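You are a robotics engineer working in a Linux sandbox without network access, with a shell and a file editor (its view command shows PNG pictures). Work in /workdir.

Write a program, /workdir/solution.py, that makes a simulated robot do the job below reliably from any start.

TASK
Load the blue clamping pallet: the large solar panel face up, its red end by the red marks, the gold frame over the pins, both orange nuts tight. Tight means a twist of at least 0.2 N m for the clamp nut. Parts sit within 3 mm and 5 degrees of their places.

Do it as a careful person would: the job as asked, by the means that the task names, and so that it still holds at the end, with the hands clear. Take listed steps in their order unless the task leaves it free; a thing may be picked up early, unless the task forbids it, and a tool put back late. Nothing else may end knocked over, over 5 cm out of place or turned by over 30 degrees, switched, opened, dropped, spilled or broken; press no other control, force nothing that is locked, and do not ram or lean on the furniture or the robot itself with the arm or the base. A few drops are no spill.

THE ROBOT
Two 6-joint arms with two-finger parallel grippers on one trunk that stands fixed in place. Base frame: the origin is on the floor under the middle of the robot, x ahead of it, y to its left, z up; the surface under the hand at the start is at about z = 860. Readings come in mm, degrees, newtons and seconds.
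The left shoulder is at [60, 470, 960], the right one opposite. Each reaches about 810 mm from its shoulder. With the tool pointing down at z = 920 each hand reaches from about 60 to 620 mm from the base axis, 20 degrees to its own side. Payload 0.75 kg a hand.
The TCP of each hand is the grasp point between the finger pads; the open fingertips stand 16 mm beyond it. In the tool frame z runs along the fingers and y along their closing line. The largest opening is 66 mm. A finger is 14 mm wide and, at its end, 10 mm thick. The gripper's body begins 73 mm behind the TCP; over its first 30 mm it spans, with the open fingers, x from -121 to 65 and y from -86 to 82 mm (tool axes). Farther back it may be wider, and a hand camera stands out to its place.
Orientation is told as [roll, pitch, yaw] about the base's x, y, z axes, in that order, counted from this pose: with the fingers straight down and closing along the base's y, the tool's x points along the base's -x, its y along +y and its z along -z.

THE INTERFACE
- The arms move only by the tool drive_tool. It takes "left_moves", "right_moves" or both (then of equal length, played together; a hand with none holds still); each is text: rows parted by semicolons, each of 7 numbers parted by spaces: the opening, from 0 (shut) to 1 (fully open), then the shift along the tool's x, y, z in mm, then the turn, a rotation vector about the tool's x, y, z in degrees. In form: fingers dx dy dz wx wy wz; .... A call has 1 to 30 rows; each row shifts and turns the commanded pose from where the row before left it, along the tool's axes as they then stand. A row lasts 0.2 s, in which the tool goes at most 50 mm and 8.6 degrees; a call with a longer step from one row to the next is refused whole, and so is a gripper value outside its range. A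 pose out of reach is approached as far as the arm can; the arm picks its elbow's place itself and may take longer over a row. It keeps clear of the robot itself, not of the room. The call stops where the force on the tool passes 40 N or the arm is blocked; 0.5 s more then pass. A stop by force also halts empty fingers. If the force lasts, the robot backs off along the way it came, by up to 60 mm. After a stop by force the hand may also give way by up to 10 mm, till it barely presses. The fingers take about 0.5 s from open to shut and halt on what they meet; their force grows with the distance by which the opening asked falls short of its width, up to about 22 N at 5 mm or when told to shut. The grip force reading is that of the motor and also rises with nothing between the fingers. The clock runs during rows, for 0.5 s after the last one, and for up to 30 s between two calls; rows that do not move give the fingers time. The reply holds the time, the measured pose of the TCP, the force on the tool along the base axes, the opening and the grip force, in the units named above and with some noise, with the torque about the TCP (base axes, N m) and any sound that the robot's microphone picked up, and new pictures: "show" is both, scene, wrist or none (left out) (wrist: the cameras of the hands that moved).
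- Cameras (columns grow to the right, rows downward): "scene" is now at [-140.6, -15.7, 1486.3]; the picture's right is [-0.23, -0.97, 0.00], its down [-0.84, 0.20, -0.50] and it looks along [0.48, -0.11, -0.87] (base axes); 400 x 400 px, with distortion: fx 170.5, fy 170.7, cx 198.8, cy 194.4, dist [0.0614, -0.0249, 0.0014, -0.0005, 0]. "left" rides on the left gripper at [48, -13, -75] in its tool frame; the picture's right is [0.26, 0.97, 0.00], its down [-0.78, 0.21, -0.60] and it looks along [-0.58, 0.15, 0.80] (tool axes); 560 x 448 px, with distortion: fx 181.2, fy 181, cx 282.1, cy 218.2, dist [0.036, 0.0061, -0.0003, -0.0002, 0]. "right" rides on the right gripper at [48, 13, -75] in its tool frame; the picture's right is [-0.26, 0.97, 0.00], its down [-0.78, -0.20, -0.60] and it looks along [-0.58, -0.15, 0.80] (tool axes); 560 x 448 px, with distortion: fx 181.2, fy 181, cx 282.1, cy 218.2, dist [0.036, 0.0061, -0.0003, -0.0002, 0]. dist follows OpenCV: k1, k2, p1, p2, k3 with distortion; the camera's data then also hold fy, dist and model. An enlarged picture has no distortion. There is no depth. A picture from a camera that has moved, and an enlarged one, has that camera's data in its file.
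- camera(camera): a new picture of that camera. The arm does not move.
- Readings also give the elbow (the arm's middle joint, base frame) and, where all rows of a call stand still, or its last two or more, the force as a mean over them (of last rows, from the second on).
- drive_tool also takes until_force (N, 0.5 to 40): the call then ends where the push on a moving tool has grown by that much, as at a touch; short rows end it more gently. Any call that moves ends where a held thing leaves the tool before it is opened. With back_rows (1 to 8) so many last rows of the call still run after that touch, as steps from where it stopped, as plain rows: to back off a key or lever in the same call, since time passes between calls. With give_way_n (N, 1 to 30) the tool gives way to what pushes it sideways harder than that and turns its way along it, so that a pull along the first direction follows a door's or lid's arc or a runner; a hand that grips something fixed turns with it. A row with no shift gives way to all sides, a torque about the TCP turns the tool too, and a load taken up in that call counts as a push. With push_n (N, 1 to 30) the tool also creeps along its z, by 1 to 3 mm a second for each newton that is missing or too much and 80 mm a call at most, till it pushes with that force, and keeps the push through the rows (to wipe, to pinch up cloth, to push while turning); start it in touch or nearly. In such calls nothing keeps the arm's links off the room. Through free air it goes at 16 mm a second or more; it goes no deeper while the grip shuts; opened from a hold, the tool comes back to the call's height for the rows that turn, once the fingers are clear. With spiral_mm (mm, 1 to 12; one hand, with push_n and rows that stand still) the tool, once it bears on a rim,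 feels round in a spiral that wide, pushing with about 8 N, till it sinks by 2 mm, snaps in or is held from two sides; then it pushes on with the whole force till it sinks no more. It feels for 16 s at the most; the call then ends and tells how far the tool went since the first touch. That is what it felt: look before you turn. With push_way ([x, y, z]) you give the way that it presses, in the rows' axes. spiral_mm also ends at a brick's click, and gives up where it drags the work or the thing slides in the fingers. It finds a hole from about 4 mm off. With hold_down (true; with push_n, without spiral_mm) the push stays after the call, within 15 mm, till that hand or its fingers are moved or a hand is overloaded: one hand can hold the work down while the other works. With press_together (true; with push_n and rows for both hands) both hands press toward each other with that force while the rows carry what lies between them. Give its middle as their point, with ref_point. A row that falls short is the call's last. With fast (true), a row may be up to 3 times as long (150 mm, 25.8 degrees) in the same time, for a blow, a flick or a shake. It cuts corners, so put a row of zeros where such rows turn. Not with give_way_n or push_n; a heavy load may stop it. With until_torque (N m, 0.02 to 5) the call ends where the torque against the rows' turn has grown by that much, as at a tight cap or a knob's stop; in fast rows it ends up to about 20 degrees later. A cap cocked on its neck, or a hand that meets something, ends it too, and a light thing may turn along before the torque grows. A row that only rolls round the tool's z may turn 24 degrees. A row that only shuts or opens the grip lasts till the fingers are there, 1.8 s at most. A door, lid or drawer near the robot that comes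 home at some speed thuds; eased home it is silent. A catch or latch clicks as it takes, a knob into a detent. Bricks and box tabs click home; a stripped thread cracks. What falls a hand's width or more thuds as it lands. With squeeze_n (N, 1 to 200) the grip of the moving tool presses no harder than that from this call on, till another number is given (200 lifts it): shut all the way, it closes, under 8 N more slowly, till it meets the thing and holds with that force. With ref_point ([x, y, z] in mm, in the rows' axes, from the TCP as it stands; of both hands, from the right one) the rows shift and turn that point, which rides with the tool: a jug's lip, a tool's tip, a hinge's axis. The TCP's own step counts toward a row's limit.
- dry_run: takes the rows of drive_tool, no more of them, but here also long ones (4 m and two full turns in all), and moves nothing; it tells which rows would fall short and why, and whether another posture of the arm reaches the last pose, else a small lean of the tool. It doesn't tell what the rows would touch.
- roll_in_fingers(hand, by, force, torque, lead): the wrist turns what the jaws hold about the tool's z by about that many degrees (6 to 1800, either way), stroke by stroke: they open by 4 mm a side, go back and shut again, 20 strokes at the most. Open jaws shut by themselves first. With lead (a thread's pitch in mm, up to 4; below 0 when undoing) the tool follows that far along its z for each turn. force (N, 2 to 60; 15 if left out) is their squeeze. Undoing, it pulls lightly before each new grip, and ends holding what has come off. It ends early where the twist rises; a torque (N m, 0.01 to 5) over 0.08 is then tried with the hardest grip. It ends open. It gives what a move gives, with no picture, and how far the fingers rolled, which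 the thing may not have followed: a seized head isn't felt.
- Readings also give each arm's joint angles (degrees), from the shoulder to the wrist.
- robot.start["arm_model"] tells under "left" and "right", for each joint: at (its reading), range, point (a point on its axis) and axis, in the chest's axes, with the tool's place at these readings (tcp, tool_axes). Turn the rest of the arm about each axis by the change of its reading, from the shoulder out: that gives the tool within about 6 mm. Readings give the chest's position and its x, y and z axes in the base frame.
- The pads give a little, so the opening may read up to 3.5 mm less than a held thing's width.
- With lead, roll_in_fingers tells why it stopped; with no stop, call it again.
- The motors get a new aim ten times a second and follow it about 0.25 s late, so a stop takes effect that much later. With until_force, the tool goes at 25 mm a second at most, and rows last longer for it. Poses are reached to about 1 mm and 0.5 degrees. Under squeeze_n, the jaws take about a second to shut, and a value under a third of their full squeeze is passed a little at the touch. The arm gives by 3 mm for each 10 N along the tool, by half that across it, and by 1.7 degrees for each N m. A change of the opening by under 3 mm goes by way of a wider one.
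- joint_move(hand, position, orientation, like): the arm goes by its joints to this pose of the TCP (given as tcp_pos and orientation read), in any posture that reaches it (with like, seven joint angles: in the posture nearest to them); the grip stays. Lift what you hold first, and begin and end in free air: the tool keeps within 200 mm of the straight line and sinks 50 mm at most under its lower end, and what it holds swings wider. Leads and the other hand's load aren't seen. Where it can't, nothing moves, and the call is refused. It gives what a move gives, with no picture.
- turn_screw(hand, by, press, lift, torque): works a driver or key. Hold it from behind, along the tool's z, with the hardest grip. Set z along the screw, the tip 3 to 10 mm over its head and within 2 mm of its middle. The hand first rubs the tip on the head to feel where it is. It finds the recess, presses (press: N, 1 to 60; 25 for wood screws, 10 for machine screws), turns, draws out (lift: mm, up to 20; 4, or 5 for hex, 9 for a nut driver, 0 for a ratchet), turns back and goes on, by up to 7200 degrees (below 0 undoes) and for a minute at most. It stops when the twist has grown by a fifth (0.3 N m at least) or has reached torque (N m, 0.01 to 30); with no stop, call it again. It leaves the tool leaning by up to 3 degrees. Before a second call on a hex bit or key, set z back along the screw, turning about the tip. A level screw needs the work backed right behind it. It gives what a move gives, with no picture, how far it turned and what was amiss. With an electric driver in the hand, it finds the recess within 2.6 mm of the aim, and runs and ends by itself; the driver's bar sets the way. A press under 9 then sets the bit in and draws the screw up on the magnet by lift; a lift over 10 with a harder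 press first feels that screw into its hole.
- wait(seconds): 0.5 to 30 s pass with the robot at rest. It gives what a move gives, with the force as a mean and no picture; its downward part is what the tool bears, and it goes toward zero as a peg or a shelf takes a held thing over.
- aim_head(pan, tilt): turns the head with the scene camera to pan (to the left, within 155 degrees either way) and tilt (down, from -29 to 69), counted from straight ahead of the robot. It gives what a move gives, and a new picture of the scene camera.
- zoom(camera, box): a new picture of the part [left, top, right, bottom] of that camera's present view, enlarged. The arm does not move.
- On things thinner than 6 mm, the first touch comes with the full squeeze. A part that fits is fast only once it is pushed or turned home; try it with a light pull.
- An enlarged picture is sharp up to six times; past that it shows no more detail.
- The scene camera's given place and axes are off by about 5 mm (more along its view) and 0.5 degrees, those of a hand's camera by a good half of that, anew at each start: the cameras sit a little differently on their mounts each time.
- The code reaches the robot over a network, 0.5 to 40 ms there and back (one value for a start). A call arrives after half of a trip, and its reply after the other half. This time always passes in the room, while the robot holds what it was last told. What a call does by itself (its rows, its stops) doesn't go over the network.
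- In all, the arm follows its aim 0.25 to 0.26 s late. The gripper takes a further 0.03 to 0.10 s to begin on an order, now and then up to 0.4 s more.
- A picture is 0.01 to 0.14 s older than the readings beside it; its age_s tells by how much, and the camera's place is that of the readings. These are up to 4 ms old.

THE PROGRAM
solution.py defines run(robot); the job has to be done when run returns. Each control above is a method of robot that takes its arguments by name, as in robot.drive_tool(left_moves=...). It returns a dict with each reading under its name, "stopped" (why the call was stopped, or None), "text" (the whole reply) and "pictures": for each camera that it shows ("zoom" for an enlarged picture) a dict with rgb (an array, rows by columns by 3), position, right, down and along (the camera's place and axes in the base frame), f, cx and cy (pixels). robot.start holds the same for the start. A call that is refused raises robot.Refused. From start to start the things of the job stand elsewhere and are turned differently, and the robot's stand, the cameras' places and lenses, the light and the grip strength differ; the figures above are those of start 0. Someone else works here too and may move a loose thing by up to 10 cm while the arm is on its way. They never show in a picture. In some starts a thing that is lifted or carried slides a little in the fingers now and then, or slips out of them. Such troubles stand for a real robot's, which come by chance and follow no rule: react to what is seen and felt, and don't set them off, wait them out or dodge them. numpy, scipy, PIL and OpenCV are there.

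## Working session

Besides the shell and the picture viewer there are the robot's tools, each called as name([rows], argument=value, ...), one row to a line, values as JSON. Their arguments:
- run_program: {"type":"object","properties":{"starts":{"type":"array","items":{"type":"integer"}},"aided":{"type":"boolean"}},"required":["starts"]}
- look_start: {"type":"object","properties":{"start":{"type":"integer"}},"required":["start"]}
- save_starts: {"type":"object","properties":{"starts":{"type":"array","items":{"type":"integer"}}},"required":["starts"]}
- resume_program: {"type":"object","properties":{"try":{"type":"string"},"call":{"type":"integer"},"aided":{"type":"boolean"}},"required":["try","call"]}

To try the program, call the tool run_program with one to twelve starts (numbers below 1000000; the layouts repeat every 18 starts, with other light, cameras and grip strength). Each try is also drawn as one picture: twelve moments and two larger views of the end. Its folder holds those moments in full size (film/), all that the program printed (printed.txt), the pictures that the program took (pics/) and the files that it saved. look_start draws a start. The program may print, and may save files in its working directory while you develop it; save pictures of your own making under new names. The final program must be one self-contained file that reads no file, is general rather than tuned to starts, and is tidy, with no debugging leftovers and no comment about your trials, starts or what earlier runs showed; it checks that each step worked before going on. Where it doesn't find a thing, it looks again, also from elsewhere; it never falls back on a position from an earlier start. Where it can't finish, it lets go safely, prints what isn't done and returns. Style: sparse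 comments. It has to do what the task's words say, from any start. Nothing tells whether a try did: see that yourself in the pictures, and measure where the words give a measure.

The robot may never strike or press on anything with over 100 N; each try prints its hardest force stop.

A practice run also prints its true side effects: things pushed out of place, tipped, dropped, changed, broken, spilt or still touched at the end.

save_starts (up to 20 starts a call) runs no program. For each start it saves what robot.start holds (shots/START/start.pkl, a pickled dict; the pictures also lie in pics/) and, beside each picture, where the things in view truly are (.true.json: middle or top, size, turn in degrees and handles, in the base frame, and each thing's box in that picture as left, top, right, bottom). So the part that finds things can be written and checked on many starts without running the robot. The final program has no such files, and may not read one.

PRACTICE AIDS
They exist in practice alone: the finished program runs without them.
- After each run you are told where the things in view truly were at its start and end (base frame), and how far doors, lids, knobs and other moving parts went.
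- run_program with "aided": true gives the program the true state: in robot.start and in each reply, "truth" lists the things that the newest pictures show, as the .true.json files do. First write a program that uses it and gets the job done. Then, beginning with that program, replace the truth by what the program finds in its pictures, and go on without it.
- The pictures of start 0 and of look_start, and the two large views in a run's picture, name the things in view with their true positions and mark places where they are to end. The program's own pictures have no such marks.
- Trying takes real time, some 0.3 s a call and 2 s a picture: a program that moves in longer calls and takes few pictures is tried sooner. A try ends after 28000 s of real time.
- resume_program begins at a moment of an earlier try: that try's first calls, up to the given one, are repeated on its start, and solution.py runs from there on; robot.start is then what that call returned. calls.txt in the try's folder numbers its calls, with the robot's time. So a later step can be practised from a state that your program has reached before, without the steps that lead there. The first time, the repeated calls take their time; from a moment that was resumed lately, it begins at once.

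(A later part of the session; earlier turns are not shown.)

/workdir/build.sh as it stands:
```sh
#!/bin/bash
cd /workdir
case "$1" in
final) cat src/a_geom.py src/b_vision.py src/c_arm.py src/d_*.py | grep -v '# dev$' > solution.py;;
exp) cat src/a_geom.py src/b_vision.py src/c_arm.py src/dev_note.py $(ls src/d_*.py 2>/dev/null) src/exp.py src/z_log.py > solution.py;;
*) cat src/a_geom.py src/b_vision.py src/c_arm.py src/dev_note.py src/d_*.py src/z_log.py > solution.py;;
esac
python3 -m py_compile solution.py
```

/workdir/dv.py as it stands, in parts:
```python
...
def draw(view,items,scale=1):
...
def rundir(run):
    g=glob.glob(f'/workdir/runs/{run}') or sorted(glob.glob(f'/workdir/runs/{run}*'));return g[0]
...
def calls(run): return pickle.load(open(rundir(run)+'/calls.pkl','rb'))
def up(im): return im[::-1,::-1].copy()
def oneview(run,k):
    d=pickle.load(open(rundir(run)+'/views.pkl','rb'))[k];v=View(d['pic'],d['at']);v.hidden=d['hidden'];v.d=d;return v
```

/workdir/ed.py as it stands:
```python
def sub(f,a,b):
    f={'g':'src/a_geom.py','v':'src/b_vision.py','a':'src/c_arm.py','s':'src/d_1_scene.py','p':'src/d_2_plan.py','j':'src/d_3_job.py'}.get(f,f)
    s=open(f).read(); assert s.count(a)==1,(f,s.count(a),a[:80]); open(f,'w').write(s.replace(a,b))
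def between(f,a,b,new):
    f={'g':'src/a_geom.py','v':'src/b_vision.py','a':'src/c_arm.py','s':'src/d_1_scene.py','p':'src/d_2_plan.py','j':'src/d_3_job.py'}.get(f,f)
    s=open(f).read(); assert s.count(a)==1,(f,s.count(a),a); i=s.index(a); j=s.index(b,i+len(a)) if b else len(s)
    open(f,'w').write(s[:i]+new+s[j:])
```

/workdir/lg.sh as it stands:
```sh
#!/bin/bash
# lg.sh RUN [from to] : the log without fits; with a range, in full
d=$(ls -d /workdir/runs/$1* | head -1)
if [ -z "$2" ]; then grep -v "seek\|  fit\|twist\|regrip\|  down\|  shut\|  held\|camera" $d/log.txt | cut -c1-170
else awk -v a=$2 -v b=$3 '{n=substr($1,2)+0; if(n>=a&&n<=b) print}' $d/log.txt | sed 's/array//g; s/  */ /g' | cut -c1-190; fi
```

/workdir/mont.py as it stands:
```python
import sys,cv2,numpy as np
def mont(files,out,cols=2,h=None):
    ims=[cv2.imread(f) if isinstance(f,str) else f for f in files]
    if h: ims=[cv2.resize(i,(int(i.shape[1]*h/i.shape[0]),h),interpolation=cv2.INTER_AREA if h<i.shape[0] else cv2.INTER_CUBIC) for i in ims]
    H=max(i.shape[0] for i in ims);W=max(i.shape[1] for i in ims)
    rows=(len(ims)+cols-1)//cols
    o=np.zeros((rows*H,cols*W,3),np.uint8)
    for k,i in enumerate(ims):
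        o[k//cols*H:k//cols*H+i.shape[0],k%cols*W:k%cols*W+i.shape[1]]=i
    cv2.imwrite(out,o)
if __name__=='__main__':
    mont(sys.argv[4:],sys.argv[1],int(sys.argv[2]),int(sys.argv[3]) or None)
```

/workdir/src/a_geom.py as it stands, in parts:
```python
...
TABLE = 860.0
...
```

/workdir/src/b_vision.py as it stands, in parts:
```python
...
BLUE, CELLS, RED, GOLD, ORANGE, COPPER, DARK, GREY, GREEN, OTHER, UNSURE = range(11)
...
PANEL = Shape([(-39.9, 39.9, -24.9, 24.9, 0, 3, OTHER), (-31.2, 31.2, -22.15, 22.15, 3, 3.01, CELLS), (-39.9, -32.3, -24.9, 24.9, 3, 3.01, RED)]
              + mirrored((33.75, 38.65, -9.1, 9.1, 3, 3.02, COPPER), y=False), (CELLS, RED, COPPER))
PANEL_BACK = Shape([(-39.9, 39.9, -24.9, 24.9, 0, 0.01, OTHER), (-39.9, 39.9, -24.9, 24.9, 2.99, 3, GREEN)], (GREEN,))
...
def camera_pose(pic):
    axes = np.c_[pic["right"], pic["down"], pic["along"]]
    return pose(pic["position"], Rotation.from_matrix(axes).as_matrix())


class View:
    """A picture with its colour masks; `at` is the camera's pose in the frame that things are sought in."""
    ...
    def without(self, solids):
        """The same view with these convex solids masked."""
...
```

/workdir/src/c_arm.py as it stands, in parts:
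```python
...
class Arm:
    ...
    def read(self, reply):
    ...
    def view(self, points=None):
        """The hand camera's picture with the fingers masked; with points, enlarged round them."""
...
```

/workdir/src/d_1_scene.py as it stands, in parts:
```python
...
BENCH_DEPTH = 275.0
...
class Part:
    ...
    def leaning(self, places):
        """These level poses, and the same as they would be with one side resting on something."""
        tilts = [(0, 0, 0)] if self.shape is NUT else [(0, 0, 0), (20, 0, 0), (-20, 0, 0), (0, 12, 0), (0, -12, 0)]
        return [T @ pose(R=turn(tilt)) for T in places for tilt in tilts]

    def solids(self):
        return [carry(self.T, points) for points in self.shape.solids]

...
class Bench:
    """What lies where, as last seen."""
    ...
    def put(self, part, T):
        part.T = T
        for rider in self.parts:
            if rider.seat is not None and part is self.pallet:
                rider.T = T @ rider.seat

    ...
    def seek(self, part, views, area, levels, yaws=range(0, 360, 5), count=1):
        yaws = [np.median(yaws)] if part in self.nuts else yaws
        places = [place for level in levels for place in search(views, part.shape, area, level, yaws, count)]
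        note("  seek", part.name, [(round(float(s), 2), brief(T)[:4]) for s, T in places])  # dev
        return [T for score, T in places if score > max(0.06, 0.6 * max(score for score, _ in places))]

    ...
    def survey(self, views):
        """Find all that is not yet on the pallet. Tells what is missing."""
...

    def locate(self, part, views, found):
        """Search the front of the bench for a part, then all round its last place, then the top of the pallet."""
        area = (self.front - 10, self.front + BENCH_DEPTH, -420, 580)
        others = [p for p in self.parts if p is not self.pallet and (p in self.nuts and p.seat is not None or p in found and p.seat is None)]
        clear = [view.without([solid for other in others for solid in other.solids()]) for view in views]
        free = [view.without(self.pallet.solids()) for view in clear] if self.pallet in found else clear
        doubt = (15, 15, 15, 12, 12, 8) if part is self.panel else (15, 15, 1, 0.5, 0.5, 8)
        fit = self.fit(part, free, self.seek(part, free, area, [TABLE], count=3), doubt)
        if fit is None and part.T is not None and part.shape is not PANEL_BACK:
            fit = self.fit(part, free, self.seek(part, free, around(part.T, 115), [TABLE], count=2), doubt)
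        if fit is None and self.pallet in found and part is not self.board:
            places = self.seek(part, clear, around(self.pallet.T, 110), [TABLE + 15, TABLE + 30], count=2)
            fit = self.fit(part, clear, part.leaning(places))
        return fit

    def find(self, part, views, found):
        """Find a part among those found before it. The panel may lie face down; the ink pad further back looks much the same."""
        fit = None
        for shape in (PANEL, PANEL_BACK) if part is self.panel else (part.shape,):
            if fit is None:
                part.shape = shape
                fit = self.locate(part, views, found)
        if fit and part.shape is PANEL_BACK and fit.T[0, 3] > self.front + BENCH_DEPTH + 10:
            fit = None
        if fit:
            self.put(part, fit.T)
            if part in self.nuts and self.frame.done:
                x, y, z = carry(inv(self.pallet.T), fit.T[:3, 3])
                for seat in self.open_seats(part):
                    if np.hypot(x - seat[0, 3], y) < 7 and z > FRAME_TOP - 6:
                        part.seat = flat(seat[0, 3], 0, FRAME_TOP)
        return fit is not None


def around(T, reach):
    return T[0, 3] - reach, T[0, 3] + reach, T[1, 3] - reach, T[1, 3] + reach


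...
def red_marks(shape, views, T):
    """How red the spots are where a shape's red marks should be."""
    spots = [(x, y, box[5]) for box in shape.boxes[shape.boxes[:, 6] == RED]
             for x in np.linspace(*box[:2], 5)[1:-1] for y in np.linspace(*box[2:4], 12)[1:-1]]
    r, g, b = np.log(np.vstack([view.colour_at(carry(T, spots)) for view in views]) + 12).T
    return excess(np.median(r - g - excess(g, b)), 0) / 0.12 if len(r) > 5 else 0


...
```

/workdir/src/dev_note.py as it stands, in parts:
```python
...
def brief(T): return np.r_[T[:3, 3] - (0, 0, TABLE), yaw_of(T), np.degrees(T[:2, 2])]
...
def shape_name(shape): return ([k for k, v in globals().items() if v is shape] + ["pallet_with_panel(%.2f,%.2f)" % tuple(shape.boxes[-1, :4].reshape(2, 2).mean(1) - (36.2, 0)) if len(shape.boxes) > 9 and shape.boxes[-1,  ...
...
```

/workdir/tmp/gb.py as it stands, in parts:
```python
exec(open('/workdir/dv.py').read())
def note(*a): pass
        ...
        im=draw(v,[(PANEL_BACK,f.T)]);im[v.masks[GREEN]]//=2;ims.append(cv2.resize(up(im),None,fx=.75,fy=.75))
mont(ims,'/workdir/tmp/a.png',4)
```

run_program(starts=[108,110,111,114,119,122], aided=true)

```text
start 108: the program ran to its end; ended at 429 s after 295 calls; force stops 0; side effects: none; picture: runs/054_start108/film.png
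truly, at the start (base frame, mm): clamping pallet middle [358.0, -75.0, 878.0], turned 7.0 degrees; large solar panel middle [311.0, -206.0, 875.0], turned -82.0 degrees; clamp frame middle [420.0, 52.0, 864.0], turned -8.0 degrees; clamp nut middle [450.0, 145.0, 867.0], turned 6.0 degrees; clamp nut middle [434.0, 196.0, 867.0], turned -55.0 degrees; ribbed parts board middle [338.0, -259.0, 867.0], turned -92.0 degrees; belt switch middle [575.0, 155.0, 924.0], turned to 50.0 degrees (shut 0.0, open 100.0); stopper switch middle [575.0, 100.0, 924.0], turned to 0.0 degrees (shut 0.0, open 90.0); clamp switch middle [575.0, 45.0, 924.0], turned to 0.0 degrees (shut 0.0, open 90.0); emergency stop button middle [575.0, -130.0, 939.0], slid to 0.0 (shut 0.0, open 8.0); main switch middle [575.0, -65.0, 923.0], turned to 90.0 degrees (shut 0.0, open 90.0); reset button middle [575.0, -10.0, 917.0], slid to -0.0 (shut 0.0, open 4.0); wiping sponge middle [550.0, -222.0, 871.0]; ink pad middle [553.0, -300.0, 865.0], turned -90.0 degrees; rubber stamp middle [555.0, -362.0, 890.0], turned -2.0 degrees
truly, at the end (base frame, mm): clamping pallet middle [334.0, -33.0, 878.0], turned -8.0 degrees; large solar panel middle [334.0, -33.0, 879.0], turned -8.0 degrees; clamp frame middle [420.0, 52.0, 864.0], turned -8.0 degrees; clamp nut middle [450.0, 145.0, 867.0], turned 6.0 degrees; clamp nut middle [434.0, 196.0, 867.0], turned -55.0 degrees; ribbed parts board middle [340.0, -259.0, 867.0], turned -92.0 degrees; clamp switch middle [575.0, 45.0, 924.0], turned to 0.0 degrees (shut 0.0, open 90.0); emergency stop button middle [575.0, -130.0, 939.0], slid to 0.0 (shut 0.0, open 8.0); stopper switch middle [575.0, 100.0, 924.0], turned to 0.0 degrees (shut 0.0, open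 90.0); wiping sponge middle [550.0, -222.0, 871.0]; belt switch middle [575.0, 155.0, 924.0], turned to 50.0 degrees (shut 0.0, open 100.0); rubber stamp middle [555.0, -362.0, 890.0], turned -2.0 degrees; ink pad middle [553.0, -300.0, 865.0], turned -90.0 degrees; antistatic brush middle [692.0, -222.0, 869.0], turned 10.0 degrees; solar panel middle [750.0, -30.0, 861.0], turned -82.0 degrees; cracked solar panel middle [750.0, -120.0, 861.0], turned -70.0 degrees
truly, parts that move: belt switch turns from 0 (shut) to 100 (open) degrees: 50 at the start, 50 to 50 on the way, 50 at the end; stopper switch turns from 0 (shut) to 90 (open) degrees: 0 at the start, 0 to 0 on the way, 0 at the end; clamp switch turns from 0 (shut) to 90 (open) degrees: 0 at the start, 0 to 0 on the way, 0 at the end; emergency stop button slides from 0 (shut) to 8 (open) mm: 0 at the start, 0 to 0 on the way, 0 at the end; main switch turns from 0 (shut) to 90 (open) degrees: 90 at the start, 90 to 90 on the way, 90 at the end; reset button slides from 0 (shut) to 4 (open) mm: -0 at the start, -0 to -0 on the way, -0 at the end; test button slides from 0 (shut) to 4 (open) mm: -0 at the start, -0 to -0 on the way, -0 at the end; supplies cupboard door turns from 0 (shut) to 110 (open) degrees: 0 at the start, 0 to 0 on the way, 0 at the end
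3 troubles: #48 panel dropped | #83 panel is not where it was | #243 left arm was stopped: stopped in row 5 (left hand): the || TEST OK

start 110: the program ran to its end; ended at 824 s after 535 calls; force stops 1, the hardest at 40 N; side effects: none; picture: runs/054_start110/film.png
truly, at the start (base frame, mm): clamping pallet middle [501.0, 54.0, 878.0], turned 81.0 degrees; large solar panel middle [494.0, -188.0, 864.0], turned 20.0 degrees; clamp frame middle [350.0, 107.0, 864.0], turned 71.0 degrees; clamp nut middle [343.0, 241.0, 867.0], turned 117.0 degrees; clamp nut middle [410.0, 249.0, 867.0], turned -102.0 degrees; ribbed parts board middle [407.0, -215.0, 867.0], turned -83.0 degrees; stopper switch middle [625.0, 200.0, 924.0], turned to 0.0 degrees (shut 0.0, open 90.0); clamp switch middle [625.0, 145.0, 924.0], turned to 0.0 degrees (shut 0.0, open 90.0); belt switch middle [625.0, 255.0, 924.0], turned to 50.0 degrees (shut 0.0, open 100.0); emergency stop button middle [625.0, -30.0, 939.0], slid to 0.0 (shut 0.0, open 8.0); reset button middle [625.0, 90.0, 917.0], slid to -0.0 (shut 0.0, open 4.0); wiping sponge middle [600.0, -122.0, 871.0]; main switch middle [625.0, 35.0, 923.0], turned to 90.0 degrees (shut 0.0, open 90.0); ink pad middle [603.0, -200.0, 865.0], turned -90.0 degrees; rubber stamp middle [605.0, -262.0, 890.0], turned -2.0 degrees
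truly, at the end (base frame, mm): clamping pallet middle [456.0, 397.0, 878.0], turned -159.0 degrees; large solar panel middle [457.0, 397.0, 879.0], turned -159.0 degrees; clamp frame middle [350.0, 107.0, 864.0], turned 71.0 degrees; clamp nut middle [343.0, 241.0, 867.0], turned 117.0 degrees; clamp nut middle [410.0, 249.0, 867.0], turned -102.0 degrees; belt switch middle [625.0, 255.0, 924.0], turned to 50.0 degrees (shut 0.0, open 100.0); stopper switch middle [625.0, 200.0, 924.0], turned to 0.0 degrees (shut 0.0, open 90.0); clamp switch middle [625.0, 145.0, 924.0], turned to 0.0 degrees (shut 0.0, open 90.0); ribbed parts board middle [406.0, -216.0, 867.0], turned -83.0 degrees; reset button middle [625.0, 90.0, 917.0], slid to -0.0 (shut 0.0, open 4.0); main switch middle [625.0, 35.0, 923.0], turned to 90.0 degrees (shut 0.0, open 90.0); rubber stamp middle [605.0, -262.0, 890.0], turned -2.0 degrees; test button middle [821.0, 215.0, 905.0], slid to -0.0 (shut 0.0, open 4.0); ink pad middle [603.0, -200.0, 865.0], turned -90.0 degrees
truly, parts that move: stopper switch turns from 0 (shut) to 90 (open) degrees: 0 at the start, 0 to 0 on the way, 0 at the end; clamp switch turns from 0 (shut) to 90 (open) degrees: 0 at the start, 0 to 0 on the way, 0 at the end; belt switch turns from 0 (shut) to 100 (open) degrees: 50 at the start, 50 to 50 on the way, 50 at the end; emergency stop button slides from 0 (shut) to 8 (open) mm: 0 at the start, 0 to 0 on the way, 0 at the end; reset button slides from 0 (shut) to 4 (open) mm: -0 at the start, -0 to -0 on the way, -0 at the end; main switch turns from 0 (shut) to 90 (open) degrees: 90 at the start, 90 to 90 on the way, 90 at the end; test button slides from 0 (shut) to 4 (open) mm: -0 at the start, -0 to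 -0 on the way, -0 at the end; dross drawer slides from 0 (shut) to 42 (open) mm: 0 at the start, 0 to 0 on the way, 0 at the end
11 troubles: #56 panel dropped | #72 panel is not where it was | #117 panel is not where it was | #133 panel is not where it was || TEST OK

start 111: the program ran to its end; ended at 690 s after 483 calls; force stops 1, the hardest at 40 N; side effects: none; picture: runs/054_start111/film.png
truly, at the start (base frame, mm): clamping pallet middle [373.0, -69.0, 878.0], turned 17.0 degrees; large solar panel middle [308.0, -323.0, 875.0], turned 61.0 degrees; clamp frame middle [411.0, 69.0, 864.0], turned -11.0 degrees; clamp nut middle [395.0, 197.0, 867.0], turned 176.0 degrees; clamp nut middle [461.0, 155.0, 867.0], turned -3.0 degrees; ribbed parts board middle [331.0, -283.0, 867.0], turned -92.0 degrees; emergency stop button middle [575.0, -130.0, 939.0], slid to 0.0 (shut 0.0, open 8.0); stopper switch middle [575.0, 100.0, 924.0], turned to 0.0 degrees (shut 0.0, open 90.0); belt switch middle [575.0, 155.0, 924.0], turned to 50.0 degrees (shut 0.0, open 100.0); main switch middle [575.0, -65.0, 923.0], turned to 90.0 degrees (shut 0.0, open 90.0); clamp switch middle [575.0, 45.0, 924.0], turned to 0.0 degrees (shut 0.0, open 90.0); wiping sponge middle [550.0, -222.0, 871.0]; reset button middle [575.0, -10.0, 917.0], slid to -0.0 (shut 0.0, open 4.0); ink pad middle [553.0, -300.0, 865.0], turned -90.0 degrees; rubber stamp middle [555.0, -362.0, 890.0], turned -2.0 degrees
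truly, at the end (base frame, mm): clamping pallet middle [352.0, -58.0, 878.0], turned -43.0 degrees; large solar panel middle [352.0, -57.0, 879.0], turned -43.0 degrees; clamp frame middle [415.0, 71.0, 864.0], turned -11.0 degrees; clamp nut middle [395.0, 197.0, 867.0], turned 176.0 degrees; clamp nut middle [461.0, 155.0, 867.0], turned -3.0 degrees; ribbed parts board middle [331.0, -283.0, 867.0], turned -91.0 degrees; emergency stop button middle [575.0, -130.0, 939.0], slid to 0.0 (shut 0.0, open 8.0); clamp switch middle [575.0, 45.0, 924.0], turned to 0.0 degrees (shut 0.0, open 90.0); wiping sponge middle [550.0, -222.0, 871.0]; stopper switch middle [575.0, 100.0, 924.0], turned to 0.0 degrees (shut 0.0, open 90.0); belt switch middle [575.0, 155.0, 924.0], turned to 50.0 degrees (shut 0.0, open 100.0); ink pad middle [553.0, -300.0, 865.0], turned -90.0 degrees; antistatic brush middle [692.0, -222.0, 869.0], turned 10.0 degrees; solar panel middle [750.0, -30.0, 861.0], turned -82.0 degrees; pass bin middle [680.0, -315.0, 877.0], turned -90.0 degrees
truly, parts that move: emergency stop button slides from 0 (shut) to 8 (open) mm: 0 at the start, 0 to 0 on the way, 0 at the end; stopper switch turns from 0 (shut) to 90 (open) degrees: 0 at the start, 0 to 0 on the way, 0 at the end; belt switch turns from 0 (shut) to 100 (open) degrees: 50 at the start, 50 to 50 on the way, 50 at the end; main switch turns from 0 (shut) to 90 (open) degrees: 90 at the start, 90 to 90 on the way, 90 at the end; clamp switch turns from 0 (shut) to 90 (open) degrees: 0 at the start, 0 to 0 on the way, 0 at the end; reset button slides from 0 (shut) to 4 (open) mm: -0 at the start, -0 to -0 on the way, -0 at the end
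6 troubles: #48 panel dropped | #94 fingers did not get down beside the panel | #133 fingers did not get down beside the panel | #196 panel is not where it was || TEST OK

start 114: the program ran to its end; ended at 819 s after 424 calls; force stops 0; side effects: none; picture: runs/054_start114/film.png
truly, at the start (base frame, mm): clamping pallet middle [336.0, 29.0, 878.0], turned 105.0 degrees; large solar panel middle [383.0, -160.0, 875.0], turned 35.0 degrees; clamp frame middle [446.0, 162.0, 864.0], turned 88.0 degrees; clamp nut middle [382.0, 231.0, 867.0], turned 74.0 degrees; clamp nut middle [288.0, 258.0, 867.0], turned 15.0 degrees; ribbed parts board middle [362.0, -202.0, 867.0], turned -101.0 degrees; belt switch middle [575.0, 205.0, 924.0], turned to 50.0 degrees (shut 0.0, open 100.0); stopper switch middle [575.0, 150.0, 924.0], turned to 0.0 degrees (shut 0.0, open 90.0); emergency stop button middle [575.0, -80.0, 939.0], slid to 0.0 (shut 0.0, open 8.0); main switch middle [575.0, -15.0, 923.0], turned to 90.0 degrees (shut 0.0, open 90.0); clamp switch middle [575.0, 95.0, 924.0], turned to 0.0 degrees (shut 0.0, open 90.0); reset button middle [575.0, 40.0, 917.0], slid to -0.0 (shut 0.0, open 4.0); wiping sponge middle [550.0, -172.0, 871.0]; ink pad middle [553.0, -250.0, 865.0], turned -90.0 degrees; rubber stamp middle [555.0, -312.0, 890.0], turned -2.0 degrees
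truly, at the end (base frame, mm): clamping pallet middle [286.0, 126.0, 878.0], turned 90.0 degrees; large solar panel middle [365.0, -236.0, 875.0], turned 162.0 degrees; clamp frame middle [446.0, 162.0, 864.0], turned 88.0 degrees; clamp nut middle [382.0, 231.0, 867.0], turned 74.0 degrees; clamp nut middle [288.0, 258.0, 867.0], turned 15.0 degrees; ribbed parts board middle [365.0, -206.0, 867.0], turned -102.0 degrees; rubber stamp middle [555.0, -312.0, 890.0], turned -2.0 degrees; ink pad middle [553.0, -250.0, 865.0], turned -90.0 degrees; belt switch middle [575.0, 205.0, 924.0], turned to 50.0 degrees (shut 0.0, open 100.0); stopper switch middle [575.0, 150.0, 924.0], turned to 0.0 degrees (shut 0.0, open 90.0); wiping sponge middle [550.0, -172.0, 871.0]
truly, parts that move: belt switch turns from 0 (shut) to 100 (open) degrees: 50 at the start, 50 to 50 on the way, 50 at the end; stopper switch turns from 0 (shut) to 90 (open) degrees: 0 at the start, 0 to 0 on the way, 0 at the end; emergency stop button slides from 0 (shut) to 8 (open) mm: 0 at the start, 0 to 0 on the way, 0 at the end; main switch turns from 0 (shut) to 90 (open) degrees: 90 at the start, 90 to 90 on the way, 90 at the end; clamp switch turns from 0 (shut) to 90 (open) degrees: 0 at the start, 0 to 0 on the way, 0 at the end; reset button slides from 0 (shut) to 4 (open) mm: -0 at the start, -0 to -0 on the way, -0 at the end; supplies cupboard door turns from 0 (shut) to 110 (open) degrees: 0 at the start, 0 to 0 on the way, 0 at the end
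25 troubles: #49 panel dropped | #89 fingers did not get down beside the panel | #109 panel needs another grip | #147 panel is not where it was || Not done: panel, frame, nut, nut. Last trouble: the panel is not where it was.

start 119: the program ran to its end; ended at 842 s after 463 calls; force stops 0; side effects: none; picture: runs/054_start119/film.png
truly, at the start (base frame, mm): clamping pallet middle [377.0, 45.0, 878.0], turned -86.0 degrees; large solar panel middle [382.0, -181.0, 865.0], turned 126.0 degrees; clamp frame middle [397.0, 192.0, 864.0], turned -4.0 degrees; clamp nut middle [343.0, 325.0, 867.0], turned 64.0 degrees; clamp nut middle [396.0, 259.0, 867.0], turned -177.0 degrees; ribbed parts board middle [454.0, -143.0, 867.0], turned -88.0 degrees; belt switch middle [625.0, 255.0, 924.0], turned to 50.0 degrees (shut 0.0, open 100.0); stopper switch middle [625.0, 200.0, 924.0], turned to 0.0 degrees (shut 0.0, open 90.0); emergency stop button middle [625.0, -30.0, 939.0], slid to 0.0 (shut 0.0, open 8.0); clamp switch middle [625.0, 145.0, 924.0], turned to 0.0 degrees (shut 0.0, open 90.0); main switch middle [625.0, 35.0, 923.0], turned to 90.0 degrees (shut 0.0, open 90.0); wiping sponge middle [600.0, -122.0, 871.0]; reset button middle [625.0, 90.0, 917.0], slid to -0.0 (shut 0.0, open 4.0); ink pad middle [603.0, -200.0, 865.0], turned -90.0 degrees; rubber stamp middle [605.0, -262.0, 890.0], turned -2.0 degrees
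truly, at the end (base frame, mm): clamping pallet middle [377.0, 45.0, 878.0], turned -86.0 degrees; large solar panel middle [450.0, 83.0, 861.0], turned -76.0 degrees; clamp frame middle [397.0, 192.0, 864.0], turned -4.0 degrees; clamp nut middle [343.0, 325.0, 867.0], turned 64.0 degrees; clamp nut middle [396.0, 259.0, 867.0], turned -177.0 degrees; ribbed parts board middle [454.0, -143.0, 867.0], turned -88.0 degrees; rubber stamp middle [605.0, -262.0, 890.0], turned -2.0 degrees; belt switch middle [625.0, 255.0, 924.0], turned to 50.0 degrees (shut 0.0, open 100.0); stopper switch middle [625.0, 200.0, 924.0], turned to 0.0 degrees (shut 0.0, open 90.0); ink pad middle [603.0, -200.0, 865.0], turned -90.0 degrees
truly, parts that move: belt switch turns from 0 (shut) to 100 (open) degrees: 50 at the start, 50 to 50 on the way, 50 at the end; stopper switch turns from 0 (shut) to 90 (open) degrees: 0 at the start, 0 to 0 on the way, 0 at the end; emergency stop button slides from 0 (shut) to 8 (open) mm: 0 at the start, 0 to 0 on the way, 0 at the end; clamp switch turns from 0 (shut) to 90 (open) degrees: 0 at the start, 0 to 0 on the way, 0 at the end; main switch turns from 0 (shut) to 90 (open) degrees: 90 at the start, 90 to 90 on the way, 90 at the end; reset button slides from 0 (shut) to 4 (open) mm: -0 at the start, -0 to -0 on the way, -0 at the end; supplies cupboard door turns from 0 (shut) to 110 (open) degrees: 0 at the start, 0 to 0 on the way, 0 at the end
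25 troubles: #93 panel dropped | #107 panel is not where it was | #120 panel is not where it was | #133 panel is not where it was || Not done: panel, frame, nut, nut. Last trouble: the panel is not where it was.

start 122: the program ran to its end; ended at 798 s after 363 calls; force stops 0; side effects: none; picture: runs/054_start122/film.png
truly, at the start (base frame, mm): clamping pallet middle [389.0, 36.0, 878.0], turned 106.0 degrees; large solar panel middle [399.0, -192.0, 864.0], turned -99.0 degrees; clamp frame middle [356.0, 230.0, 864.0], turned -130.0 degrees; clamp nut middle [454.0, 384.0, 867.0], turned 73.0 degrees; clamp nut middle [466.0, 239.0, 867.0], turned -75.0 degrees; ribbed parts board middle [325.0, -190.0, 867.0], turned -83.0 degrees; emergency stop button middle [575.0, -30.0, 939.0], slid to 0.0 (shut 0.0, open 8.0); main switch middle [575.0, 35.0, 923.0], turned to 90.0 degrees (shut 0.0, open 90.0); wiping sponge middle [550.0, -122.0, 871.0]; reset button middle [575.0, 90.0, 917.0], slid to -0.0 (shut 0.0, open 4.0); stopper switch middle [575.0, 200.0, 924.0], turned to 0.0 degrees (shut 0.0, open 90.0); ink pad middle [553.0, -200.0, 865.0], turned -90.0 degrees; belt switch middle [575.0, 255.0, 924.0], turned to 50.0 degrees (shut 0.0, open 100.0); clamp switch middle [575.0, 145.0, 924.0], turned to 0.0 degrees (shut 0.0, open 90.0); rubber stamp middle [555.0, -262.0, 890.0], turned -2.0 degrees
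truly, at the end (base frame, mm): clamping pallet middle [389.0, 36.0, 878.0], turned 106.0 degrees; large solar panel middle [470.0, -7.0, 872.0], turned -45.0 degrees; clamp frame middle [356.0, 230.0, 864.0], turned -130.0 degrees; clamp nut middle [454.0, 384.0, 867.0], turned 73.0 degrees; clamp nut middle [466.0, 239.0, 867.0], turned -75.0 degrees; ribbed parts board middle [324.0, -190.0, 867.0], turned -83.0 degrees; rubber stamp middle [555.0, -262.0, 890.0], turned -2.0 degrees; belt switch middle [575.0, 255.0, 924.0], turned to 50.0 degrees (shut 0.0, open 100.0); stopper switch middle [575.0, 200.0, 924.0], turned to 0.0 degrees (shut 0.0, open 90.0); ink pad middle [553.0, -200.0, 865.0], turned -90.0 degrees; clamp switch middle [575.0, 145.0, 924.0], turned to 0.0 degrees (shut 0.0, open 90.0)
truly, parts that move: emergency stop button slides from 0 (shut) to 8 (open) mm: 0 at the start, 0 to 0 on the way, 0 at the end; main switch turns from 0 (shut) to 90 (open) degrees: 90 at the start, 90 to 90 on the way, 90 at the end; reset button slides from 0 (shut) to 4 (open) mm: -0 at the start, -0 to -0 on the way, -0 at the end; stopper switch turns from 0 (shut) to 90 (open) degrees: 0 at the start, 0 to 0 on the way, 0 at the end; belt switch turns from 0 (shut) to 100 (open) degrees: 50 at the start, 50 to 50 on the way, 50 at the end; clamp switch turns from 0 (shut) to 90 (open) degrees: 0 at the start, 0 to 0 on the way, 0 at the end
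25 troubles: #47 panel dropped | #60 panel is not where it was | #73 panel is not where it was | #86 panel is not where it was || Not done: panel, frame, nut, nut. Last trouble: the panel is not where it was.
```

```bash
cd /workdir; ./lg.sh 054_start119 102 107 | grep -v "nut\|frame\|board" | tail -9;  ./lg.sh 054_start122 55 60 | grep -v "nut\|frame\|board\|pallet" | tail -6; ./lg.sh 054_start114 140 147 | grep -v "nut\|frame\|board\|pallet" | tail -5; cat > tmp/lastv.py <<'E'
# lastv.py run:call ... : the picture of the last panel fit at/before that call
exec(open('/workdir/dv.py').read())
import re
ims=[]
for a in sys.argv[1:]:
    r,c=a.split(':');k=[int(m[2]) for m in (re.match(r'#(\d+) +fit panel (\d+)',l) for l in open(rundir(r)+'/log.txt')) if m and int(m[1])<=int(c)][-1]
    v=oneview(r,k);im=draw(v,[(eval(n),T,h) for n,T,h in v.d['fits'][-1:]]);m=np.uint8(v.masks[GREEN]);im[(m-cv2.erode(m,np.ones((3,3))))>0]=(255,0,255)
    im=cv2.resize(up(im),None,fx=.75,fy=.75);cv2.putText(im,a+' v%d'%k,(5,20),0,.6,(0,0,255),2);ims.append(im)
mont(ims,'/workdir/tmp/a.png',3)
E
python3 tmp/lastv.py 054_start119:107 054_start122:60 054_start114:147 054_start110:72 054_start108:83 054_start111:196
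```

```text
#103 seek pallet [(0.7, ([381.36, 37.59, -0.76, -86.75]))]
#103 fit pallet 22 480 0.96 [379.8 39.68 0.89 -87.08 -0.1 -0.04] [0.2 0.19 0.36 0.25 0.19 0.09]
#104 fit pallet 23 464 0.93 [379.39 41.36 0.82 -86.91 -0.06 -0.08] [0.13 0.12 0.23 0.17 0.13 0.06]
#104 USE left [ 0. 0.19 -0.33 -0.17 -0.87 1.62] [0.31 0.44 0.68 0.16 0.33 0.44] [379.24 41.33 0.45 -86.93 -0.02 -0.09]
#106 seek panel [(-0.07, ([ 373.57, 71.57, 13.09, -179.22]))]
#106 seek panel [(-0.08, ([ 383.57, 63.57, 0. , -179.22])), (-0.06, ([ 375.57, 69.57, 10. , -179.22])), (-0.09, ([ 363.57, 95.57, 20. , -159.22])), (-0.04, ([ 357.57, 107.57, 30. , -171.22])
#106 fit panel 24 101 0.59 [ 370.48 101.68 15.17 -177.16 0.41 3.65] [4.04 2.37 5.68 4.65 3.24 0.97]
#107 fit panel 25 106 0.43 [ 366.78 102.87 20.54 -176.42 -1.59 -0.07] [3.08 1.76 3.58 2.73 2.89 1.06]
#107 TROUBLE the panel is not where it was
#55 fit panel 11 111 0.57 [402.69 -20.91 13.71 12.95 10.66 -6.99] [11.48 3.99 8.85 2.5 8.28 3.77]
#58 USE right [ 0.01 -0.42 0.31 2.63 0.66 -0.94] [0.31 0.45 0.8 0.16 0.41 0.48] [378.57 43.84 -0. 105.61 0.14 0.1 ]
#60 seek panel [(0.1, ([388.69, 13.09, 13.71, 8.95]))]
#60 seek panel [(0.08, ([392.69, 19.09, 0. , 4.95])), (0.1, ([390.69, 13.09, 10. , 4.95])), (0.11, ([388.69, 7.09, 20. , 4.95])), (0.12, ([386.69, 1.09, 30. , 4.95]))]
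#60 fit panel 14 73 0.29 [403.24 -22.44 13.14 17.74 6.85 -7.64] [10.19 3.55 10.99 4.96 10.1 3.22]
#60 TROUBLE the panel is not where it was
#145 TAKE panel left 242 [ 8. 0. 1.22 0. 10. 0. ]
#147 seek panel [(-0.2, ([ 384.01, 8.25, 5.2 , -157.95]))]
#147 fit panel 36 0 0.0 [ 349.01 -26.75 5.2 -165.95 -1.41 -1.18] [15. 15. 15. 12. 12. 8.]
#147 TROUBLE the panel is not where it was
```

View /workdir/tmp/a.png

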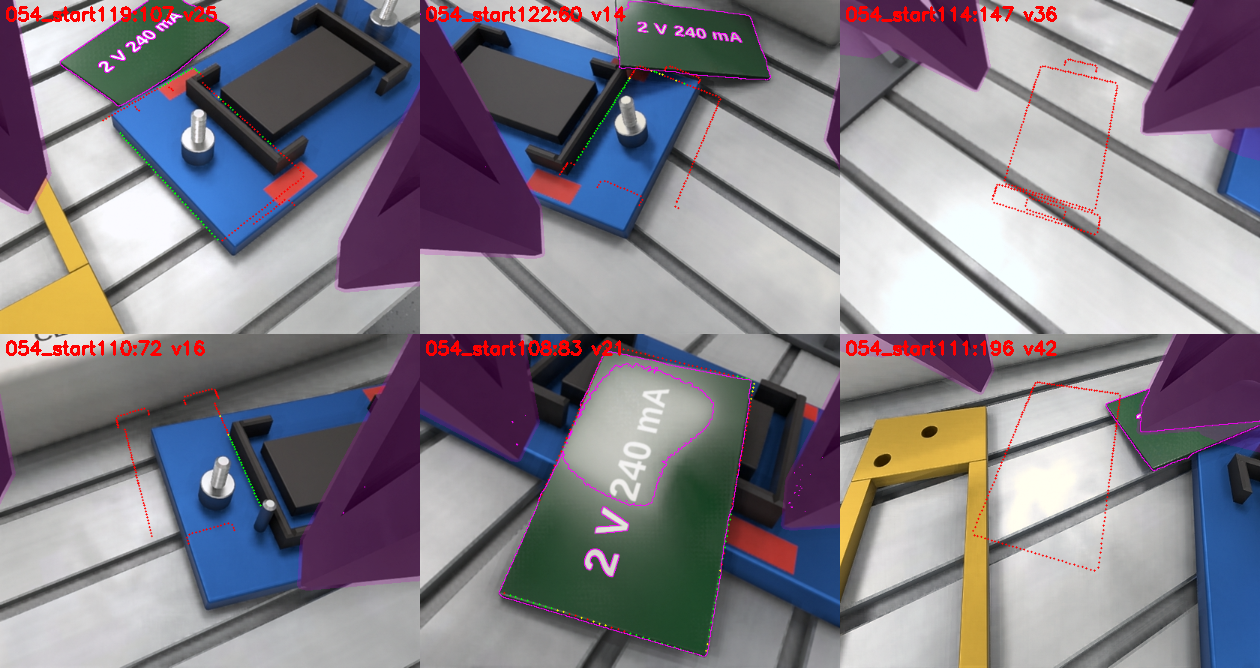

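```bash
cd /workdir; python3 - <<'E'
from ed import *
between('s','''        """Find a part among those found before it.''','''        if fit:
            self.put(part, fit.T)''','''        """Find a part among those found before it. The panel may lie face down; the ink pad further back looks much the same."""
        shape, fit = part.shape, None
        for part.shape in (PANEL, PANEL_BACK) if part is self.panel else (shape,):
            each = self.locate(part, views, found)
            if each and (part.shape is not PANEL_BACK or each.T[0, 3] < self.front + BENCH_DEPTH + 10) and (not fit or each.share > fit.share):
                shape, fit = part.shape, each
        part.shape = shape
''')
E
./lg.sh 054_start114 | sed -n '8,40p' | cut -c1-140; grep "fit panel" runs/054_start114/log.txt | awk '{c=substr($1,2)+0} c>135&&c<175' | cut -c1-100 | head -12
```

```text
#70 USE left [ 0.01  0.35 -0.69  1.93 -0.49  2.08] [0.31 0.42 0.65 0.18 0.35 0.48] [343.44  29.34   0.68 103.78  -0.59   0.38]
#70 TAKE panel left 282 [  8.     0.     1.22  15.69  -0.   179.32]
#89 TROUBLE the fingers did not get down beside the panel
#100 USE right [ 0.01 -0.1  -0.16  3.21 -0.98  1.18] [0.31 0.45 0.74 0.16 0.36 0.52] [330.82  37.05   0.09 106.02  -0.1    0.03]
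#107 USE left [ 0.01  0.34 -0.68  1.94 -0.51  2.07] [0.31 0.42 0.64 0.16 0.32 0.47] [343.81  30.17   0.3  103.95  -0.01  -0.06]
#107 TAKE panel left 217 [  0.   0.   0.   0.   0. 180.]
#109 TROUBLE the panel needs another grip
#113 PLAN panel [1138.21     inf   19.58]
#113 SHIFT pallet left 15 [343.81  30.17 103.95] [292.   128.62  88.95]
#116 USE left [ 0.01  0.26 -0.65  1.93 -0.54  2.08] [0.32 0.42 0.64 0.15 0.3  0.47] [343.45  29.68  -0.25 103.78  -0.07  -0.07]
#116 TAKE pallet left 15 [ 35.   0.  12.   0.   0. 180.]
#145 TAKE panel left 242 [ 8.    0.    1.22  0.   10.    0.  ]
#147 TROUBLE the panel is not where it was
#158 USE left [ 0.02 -0.09 -0.11  1.68 -0.59  2.28] [0.33 0.26 0.36 0.13 0.2  0.47] [291.2  127.57   0.11  88.93  -0.22  -0.09]
#160 TROUBLE the panel is not where it was
#171 USE left [ 0.02 -0.07 -0.13  1.62 -0.59  2.3 ] [0.33 0.26 0.34 0.13 0.19 0.47] [291.25 127.42   0.29  88.93  -0.18  -0.1 ]
#173 TROUBLE the panel is not where it was
#184 USE left [ 0.02 -0.09 -0.18  1.58 -0.6   2.33] [0.33 0.27 0.34 0.13 0.18 0.47] [292.04 128.12   0.19  89.14  -0.1   -0.16]
#186 TROUBLE the panel is not where it was
#197 USE left [ 0.02 -0.07 -0.16  1.55 -0.6   2.34] [0.34 0.27 0.33 0.13 0.17 0.47] [291.26 127.1    0.29  88.91  -0.08  -0.05]
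#199 TROUBLE the panel is not where it was
#210 USE left [ 0.02 -0.06 -0.14  1.52 -0.61  2.35] [0.34 0.27 0.33 0.12 0.17 0.48] [290.42 127.64   0.52  88.88  -0.09  -0.08]
#212 TROUBLE the panel is not where it was
#223 USE left [ 0.02 -0.05 -0.14  1.49 -0.61  2.36] [0.35 0.27 0.33 0.12 0.16 0.48] [290.91 127.2    0.16  88.92  -0.09  -0.07]
#225 TROUBLE the panel is not where it was
#236 USE left [ 0.02 -0.06 -0.13  1.48 -0.63  2.36] [0.35 0.27 0.33 0.12 0.16 0.48] [290.71 127.12   0.65  88.94   0.04  -0.07]
#238 TROUBLE the panel is not where it was
#249 USE left [ 0.02 -0.05 -0.13  1.46 -0.63  2.36] [0.35 0.27 0.34 0.12 0.16 0.49] [290.5  127.68   0.17  88.9   -0.06  -0.03]
#251 TROUBLE the panel is not where it was
#262 USE left [ 0.02 -0.06 -0.12  1.46 -0.64  2.36] [0.36 0.28 0.34 0.12 0.16 0.49] [290.55 127.16   0.31  89.01   0.09  -0.04]
#264 TROUBLE the panel is not where it was
#275 USE left [ 0.02 -0.05 -0.12  1.46 -0.65  2.37] [0.36 0.28 0.34 0.12 0.15 0.49] [290.29 126.94   0.34  88.92   0.07  -0.04]
#277 TROUBLE the panel is not where it was
#147   fit panel 36 0 0.0 [ 349.01  -26.75    5.2  -165.95   -1.41   -1.18] [15. 15. 15. 12. 12.  8.
#155   fit panel 36 155 0.68 [ 281.37   58.77   10.05 -179.65    1.98    6.08] [ 7.87  2.24 10.54  5
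#160   fit panel 39 96 0.35 [279.41  56.16  10.85 177.62   2.88   3.49] [ 3.6   5.14 13.79  9.44  6.
#168   fit panel 39 155 0.68 [ 281.5    58.77   10.12 -179.59    2.17    6.24] [ 7.93  2.26 10.54  5
#173   fit panel 42 98 0.39 [278.65  56.74  10.44 177.61   3.01   3.67] [ 3.59  5.1  13.81  9.42  6.
```

```bash
cd /workdir; ./lg.sh 054_start111 | sed -n '7,40p' | cut -c1-150 | grep -v "USE\|FLIP\|off"; ./lg.sh 054_start110 | grep "TROUBLE\|TIP \|stopped" | cut -c1-130
```

```text
#69 TAKE panel left 89 [-16.     0.    -1.61  12.59 -34.85  -3.97]
#94 TROUBLE the fingers did not get down beside the panel
#112 TAKE panel left 88 [-16.     0.     0.97   6.78 -34.96  -2.14]
#133 TROUBLE the fingers did not get down beside the panel
#147 PLAN panel [2452.15     inf  154.26]
#147 SHIFT pallet right 0 [369.96 -69.28  16.75] [346.   -59.76 -43.25]
#147 TAKE pallet right 0 [-35.   0.  12.   0.   0.   0.]
#190 PLAN panel [1240.38  142.91]
#190 SHIFT panel left 221 [427.65  -5.41 140.67] [296.   120.24  80.67]
#194 TAKE panel left 221 [  0.     0.    -1.83  15.61  10.91 178.38]
#196 TROUBLE the panel is not where it was
#210 PLAN panel [1239.81  147.89]
#210 SHIFT panel right 257 [434.63 -70.69  84.12] [ 456.   -159.76   64.12]
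#210 TAKE panel right 257 [  8.     0.     2.39   0.   -20.     0.  ]
#228 TROUBLE the fingers did not get down beside the panel
#242 PLAN panel [1195.48  149.61]
#242 SHIFT panel right 317 [429.09 -74.95  84.28] [ 456.   -149.76   64.28]
#242 TAKE panel right 317 [ 16.     0.     2.39   0.   -20.     0.  ]
#267 LAY [ 456.   -159.76    2.5    66.01   -0.      0.  ]
#283 TAKE panel right 87 [-16.     0.     4.02   0.   -35.     0.  ]
#309 TIP [ 446.   -189.76    0.    127.05    0.     -0.  ] [17.88  8.16] [ 467.01 -218.78  105.03  -61.13  -33.     44.86]
#310   tipping [ 1.79  0.61  4.47 -0.22 -0.49  0.13] [ 56.   36.1 -14.3 -61.7  96.9 -59.3] [ 1.  -0.5  3. ] {'name': 'large solar panel', 'centre': [4
#324 PLAN panel [1157.7   131.41]
#324 SHIFT panel right 187 [ 427.3  -251.52   20.64] [ 446.   -219.76  100.64]
#324 TAKE panel right 187 [0. 0. 0. 0. 0. 0.]
#56 TROUBLE the panel dropped
#72 TROUBLE the panel is not where it was
#117 TROUBLE the panel is not where it was
#133 TROUBLE the panel is not where it was
#146 TROUBLE the panel is not where it was
#186 TROUBLE the panel is not where it was
#199 TROUBLE the panel is not where it was
#251 TROUBLE the panel is not where it was
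#289 TROUBLE the panel is not where it was
#333 TIP [498.   -73.88   0.   -75.07   0.     0.  ] [7.5 6.2] [489.02 -40.26 103.85 105.01  14.25 -53.86]
#378 stopped right stopped in row 12 (right hand): the held thing left the tool; the commanded pose is now the measured one [424.0
#378 TROUBLE the right arm was stopped: stopped in row 12 (right hand): the held thing left the tool; the commanded pose is now th
#414 stopped right stopped in row 1 (right hand): the force on the tool passed its limit at 40 N (the readings are from after the 
#414 TROUBLE the right arm was stopped: stopped in row 1 (right hand): the force on the tool passed its limit at 40 N (the reading
```

```bash
cd /workdir; cat > tmp/sv2.py <<'E'
# sv2.py run:call ... : redo the survey from the first three scene zooms after that call
exec(open('/workdir/dv.py').read())
def note(*a): pass
_loc=Bench.locate
def loc(s,p,v,f):
    r=_loc(s,p,v,f)
    if p is s.panel: print('   ',shape_name(p.shape),(r.count,round(r.share,2),brief(r.T).round(),round(float(red_marks(PANEL,v,r.T)),1)) if r else None)
    return r
Bench.locate=loc
for a in sys.argv[1:]:
    r,c=a.split(':');C=calls(r);c=int(c)
    z=[x[2] for x in C[c:] if x[0]=='zoom' and x[1].get('camera')=='scene'][:3]
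    vs=[View(x['pictures']['zoom'],camera_pose(x['pictures']['zoom'])) for x in z]
    b=Bench(None);b.front=float([l for l in open(rundir(r)+'/log.txt') if 'front' in l][0].split()[-1])
    t=[t for x in z for t in x.get('truth',[]) if t['name']=='large solar panel'][:1]
    print(a,[(k['centre'],k['yaw'],k.get('tilt')) for k in t]);b.survey(vs)
E
python3 tmp/sv2.py 054_start119:94 054_start122:48 054_start114:50 054_start114:148 054_start110:57 054_start108:49 054_start111:49 | sed 's/array//g'; ./lg.sh 054_start110 400 415 | grep -v seek | cut -c1-200 | tail -7
```

```text
054_start119:94 [([450.0, 83.0, 861.0], -76.0, 180)]
    PANEL (239, 0.71, ([ 368.,   94.,   13., -175.,    9.,   13.]), 0.0)
    PANEL_BACK (222, 0.97, ([451.,  77.,  -7., 104.,  -2.,  -1.]), 0.0)
054_start122:48 [([470.0, -7.0, 872.0], -45.0, 165)]
    PANEL (111, 0.57, ([403., -21.,  14.,  13.,  11.,  -7.]), 0.0)
    PANEL_BACK (80, 0.93, ([484.,  -4.,  -1., 126.,  12.,   4.]), 0.0)
054_start114:50 [([365.0, -236.0, 875.0], 162.0, 180)]
    PANEL (154, 0.69, ([ 330.,  -34.,   29., -168.,   14.,  -11.]), 0.0)
    PANEL_BACK (245, 1.0, ([ 368., -249.,    9.,  162.,    4.,    4.]), 0.0)
054_start114:148 [([365.0, -236.0, 875.0], 162.0, 180)]
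    PANEL (155, 0.68, ([ 281.,   59.,   10., -180.,    2.,    6.]), 0.0)
    PANEL_BACK (347, 1.0, ([ 368., -249.,    9.,  162.,    5.,    4.]), 0.0)
054_start110:57 [([503.0, -156.0, 861.0], 165.0, 180)]
    PANEL (222, 0.65, ([524., 107.,  11., 174.,  10.,   9.]), 0.0)
    PANEL_BACK (437, 0.89, ([ 505., -157.,   11.,  165.,    3.,    7.]), 0.0)
054_start108:49 [([349.0, -39.0, 877.0], -72.0, 161)]
    PANEL None
    PANEL_BACK None
054_start111:49 [([431.0, -5.0, 871.0], -40.0, 178)]
    PANEL None
    PANEL_BACK (61, 1.0, ([448.,  -7.,   1., -39.,  -0.,   1.]), 0.0)
#403 fit panel 85 421 0.99 [430.8 -75.29 -0.88 172.89 -0.32 0.01] [0.04 0.03 0.14 0.4 0.17 0.06]
#408 fit panel 86 421 0.99 [430.63 -75.65 -1.81 172.88 -0.27 0.17] [0.04 0.03 0.12 0.36 0.16 0.06]
#412 down [ 0.4 0.05 0.41 -0.11 -0.01 -0.23] [ 4. 4.2 12.7]
#414 stopped right stopped in row 1 (right hand): the force on the tool passed its limit at 40 N (the readings are from after the stop); the commanded pose is now the measured one [430.66 -7
#414 TROUBLE the right arm was stopped: stopped in row 1 (right hand): the force on the tool passed its limit at 40 N (the readings are from after the stop); the commanded pose is now the me
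```

```bash
cd /workdir; python3 tmp/sv2.py $(for s in 108 109 111 113 115 117 121 122; do echo 053_start$s:1; done) 054_start110:1 054_start114:1 054_start119:1 | sed 's/array//g' | grep "PANEL (\|BACK (" | cut -c1-90
```

```text
    PANEL (513, 0.89, ([ 317., -212.,    4.,  -83.,  -21.,    1.]), 6.8)
    PANEL (426, 0.76, ([ 413., -197.,   15.,   76.,  -12.,    8.]), 4.4)
    PANEL (301, 0.7, ([ 313., -326.,   15.,   61.,   11.,    0.]), 6.7)
    PANEL (271, 0.91, ([ 334., -200.,   -1.,  114.,  -13.,   -4.]), 7.1)
    PANEL (329, 0.75, ([ 468., -220.,    1.,  -93.,    1.,   -0.]), 6.1)
    PANEL (417, 0.75, ([ 429., -100.,    4., -148.,  -10.,   -6.]), 2.8)
    PANEL (232, 0.95, ([ 390., -254.,    7.,  -50.,   -1.,   -0.]), 6.7)
    PANEL (347, 0.7, ([ 399., -196.,    7.,  -98.,    4.,    2.]), 5.7)
    PANEL (159, 0.85, ([ 508., -192.,   -0.,   21.,    3.,   -1.]), 4.8)
    PANEL (362, 0.73, ([ 385., -172.,    7.,   36.,    0.,   -3.]), 4.5)
    PANEL (342, 0.91, ([ 384., -188.,   -7.,  126.,   -4.,   -1.]), 6.1)
```

```bash
cd /workdir; python3 - <<'E'
from ed import *
between('s','''    def locate(self, part, views, found):''','''        if fit:
            self.put(part, fit.T)''','''    def sightings(self, part, views, found):
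        """Fits of a part: on the front of the bench, then all round its last place, then on top of the pallet."""
        area = (self.front - 10, self.front + BENCH_DEPTH, -420, 580)
        others = [p for p in self.parts if p is not self.pallet and (p in self.nuts and p.seat is not None or p in found and p.seat is None)]
        clear = [view.without([solid for other in others for solid in other.solids()]) for view in views]
        free = [view.without(self.pallet.solids()) for view in clear] if self.pallet in found else clear
        doubt = (15, 15, 15, 12, 12, 8) if part is self.panel else (15, 15, 1, 0.5, 0.5, 8)
        for part.shape in (PANEL, PANEL_BACK) if part is self.panel else (part.shape,):
            yield self.fit(part, free, self.seek(part, free, area, [TABLE], count=3), doubt)
            if part.T is not None:
                yield self.fit(part, free, self.seek(part, free, around(part.T, 115), [TABLE], count=2), doubt)
            if self.pallet in found and part is not self.board:
                places = self.seek(part, clear, around(self.pallet.T, 110), [TABLE + 15, TABLE + 30], count=2)
                yield self.fit(part, clear, part.leaning(places))

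    def plausible(self, part, views, fit):
        """The pallet's ends look much like the panel's face, and the ink pad further behind much like its back."""
        if part.shape is PANEL:
            return red_marks(PANEL, views, fit.T) > 1
        return part.shape is not PANEL_BACK or fit.T[0, 3] < self.front + BENCH_DEPTH + 10

    def find(self, part, views, found):
        fit = next((fit for fit in self.sightings(part, views, found) if fit and self.plausible(part, views, fit)), None)
''')
E
sed -i 's/^_loc=Bench.locate/_loc=Bench.find/; s/^Bench.locate=loc/Bench.find=loc/; s/(r.count,round(r.share,2),brief(r.T).round(),round(float(red_marks(PANEL,v,r.T)),1)) if r/brief(p.T).round() if r/' tmp/sv2.py
python3 tmp/sv2.py 054_start119:94 054_start122:48 054_start114:148 054_start110:57 054_start108:49 053_start117:1 | sed 's/array//g'; ./build.sh exp
```

```text
054_start119:94 [([450.0, 83.0, 861.0], -76.0, 180)]
    PANEL_BACK [451.  77.  -7. 104.  -2.  -1.]
054_start122:48 [([470.0, -7.0, 872.0], -45.0, 165)]
    PANEL_BACK [484.  -4.  -1. 126.  12.   4.]
054_start114:148 [([365.0, -236.0, 875.0], 162.0, 180)]
    PANEL_BACK [ 368. -249.    9.  162.    5.    4.]
054_start110:57 [([503.0, -156.0, 861.0], 165.0, 180)]
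    PANEL_BACK [ 505. -157.   11.  165.    3.    7.]
054_start108:49 [([349.0, -39.0, 877.0], -72.0, 161)]
    PANEL_BACK None
053_start117:1 [([428.0, -95.0, 871.0], -149.0, 12)]
    PANEL [ 429. -100.    4. -148.  -10.   -6.]
```

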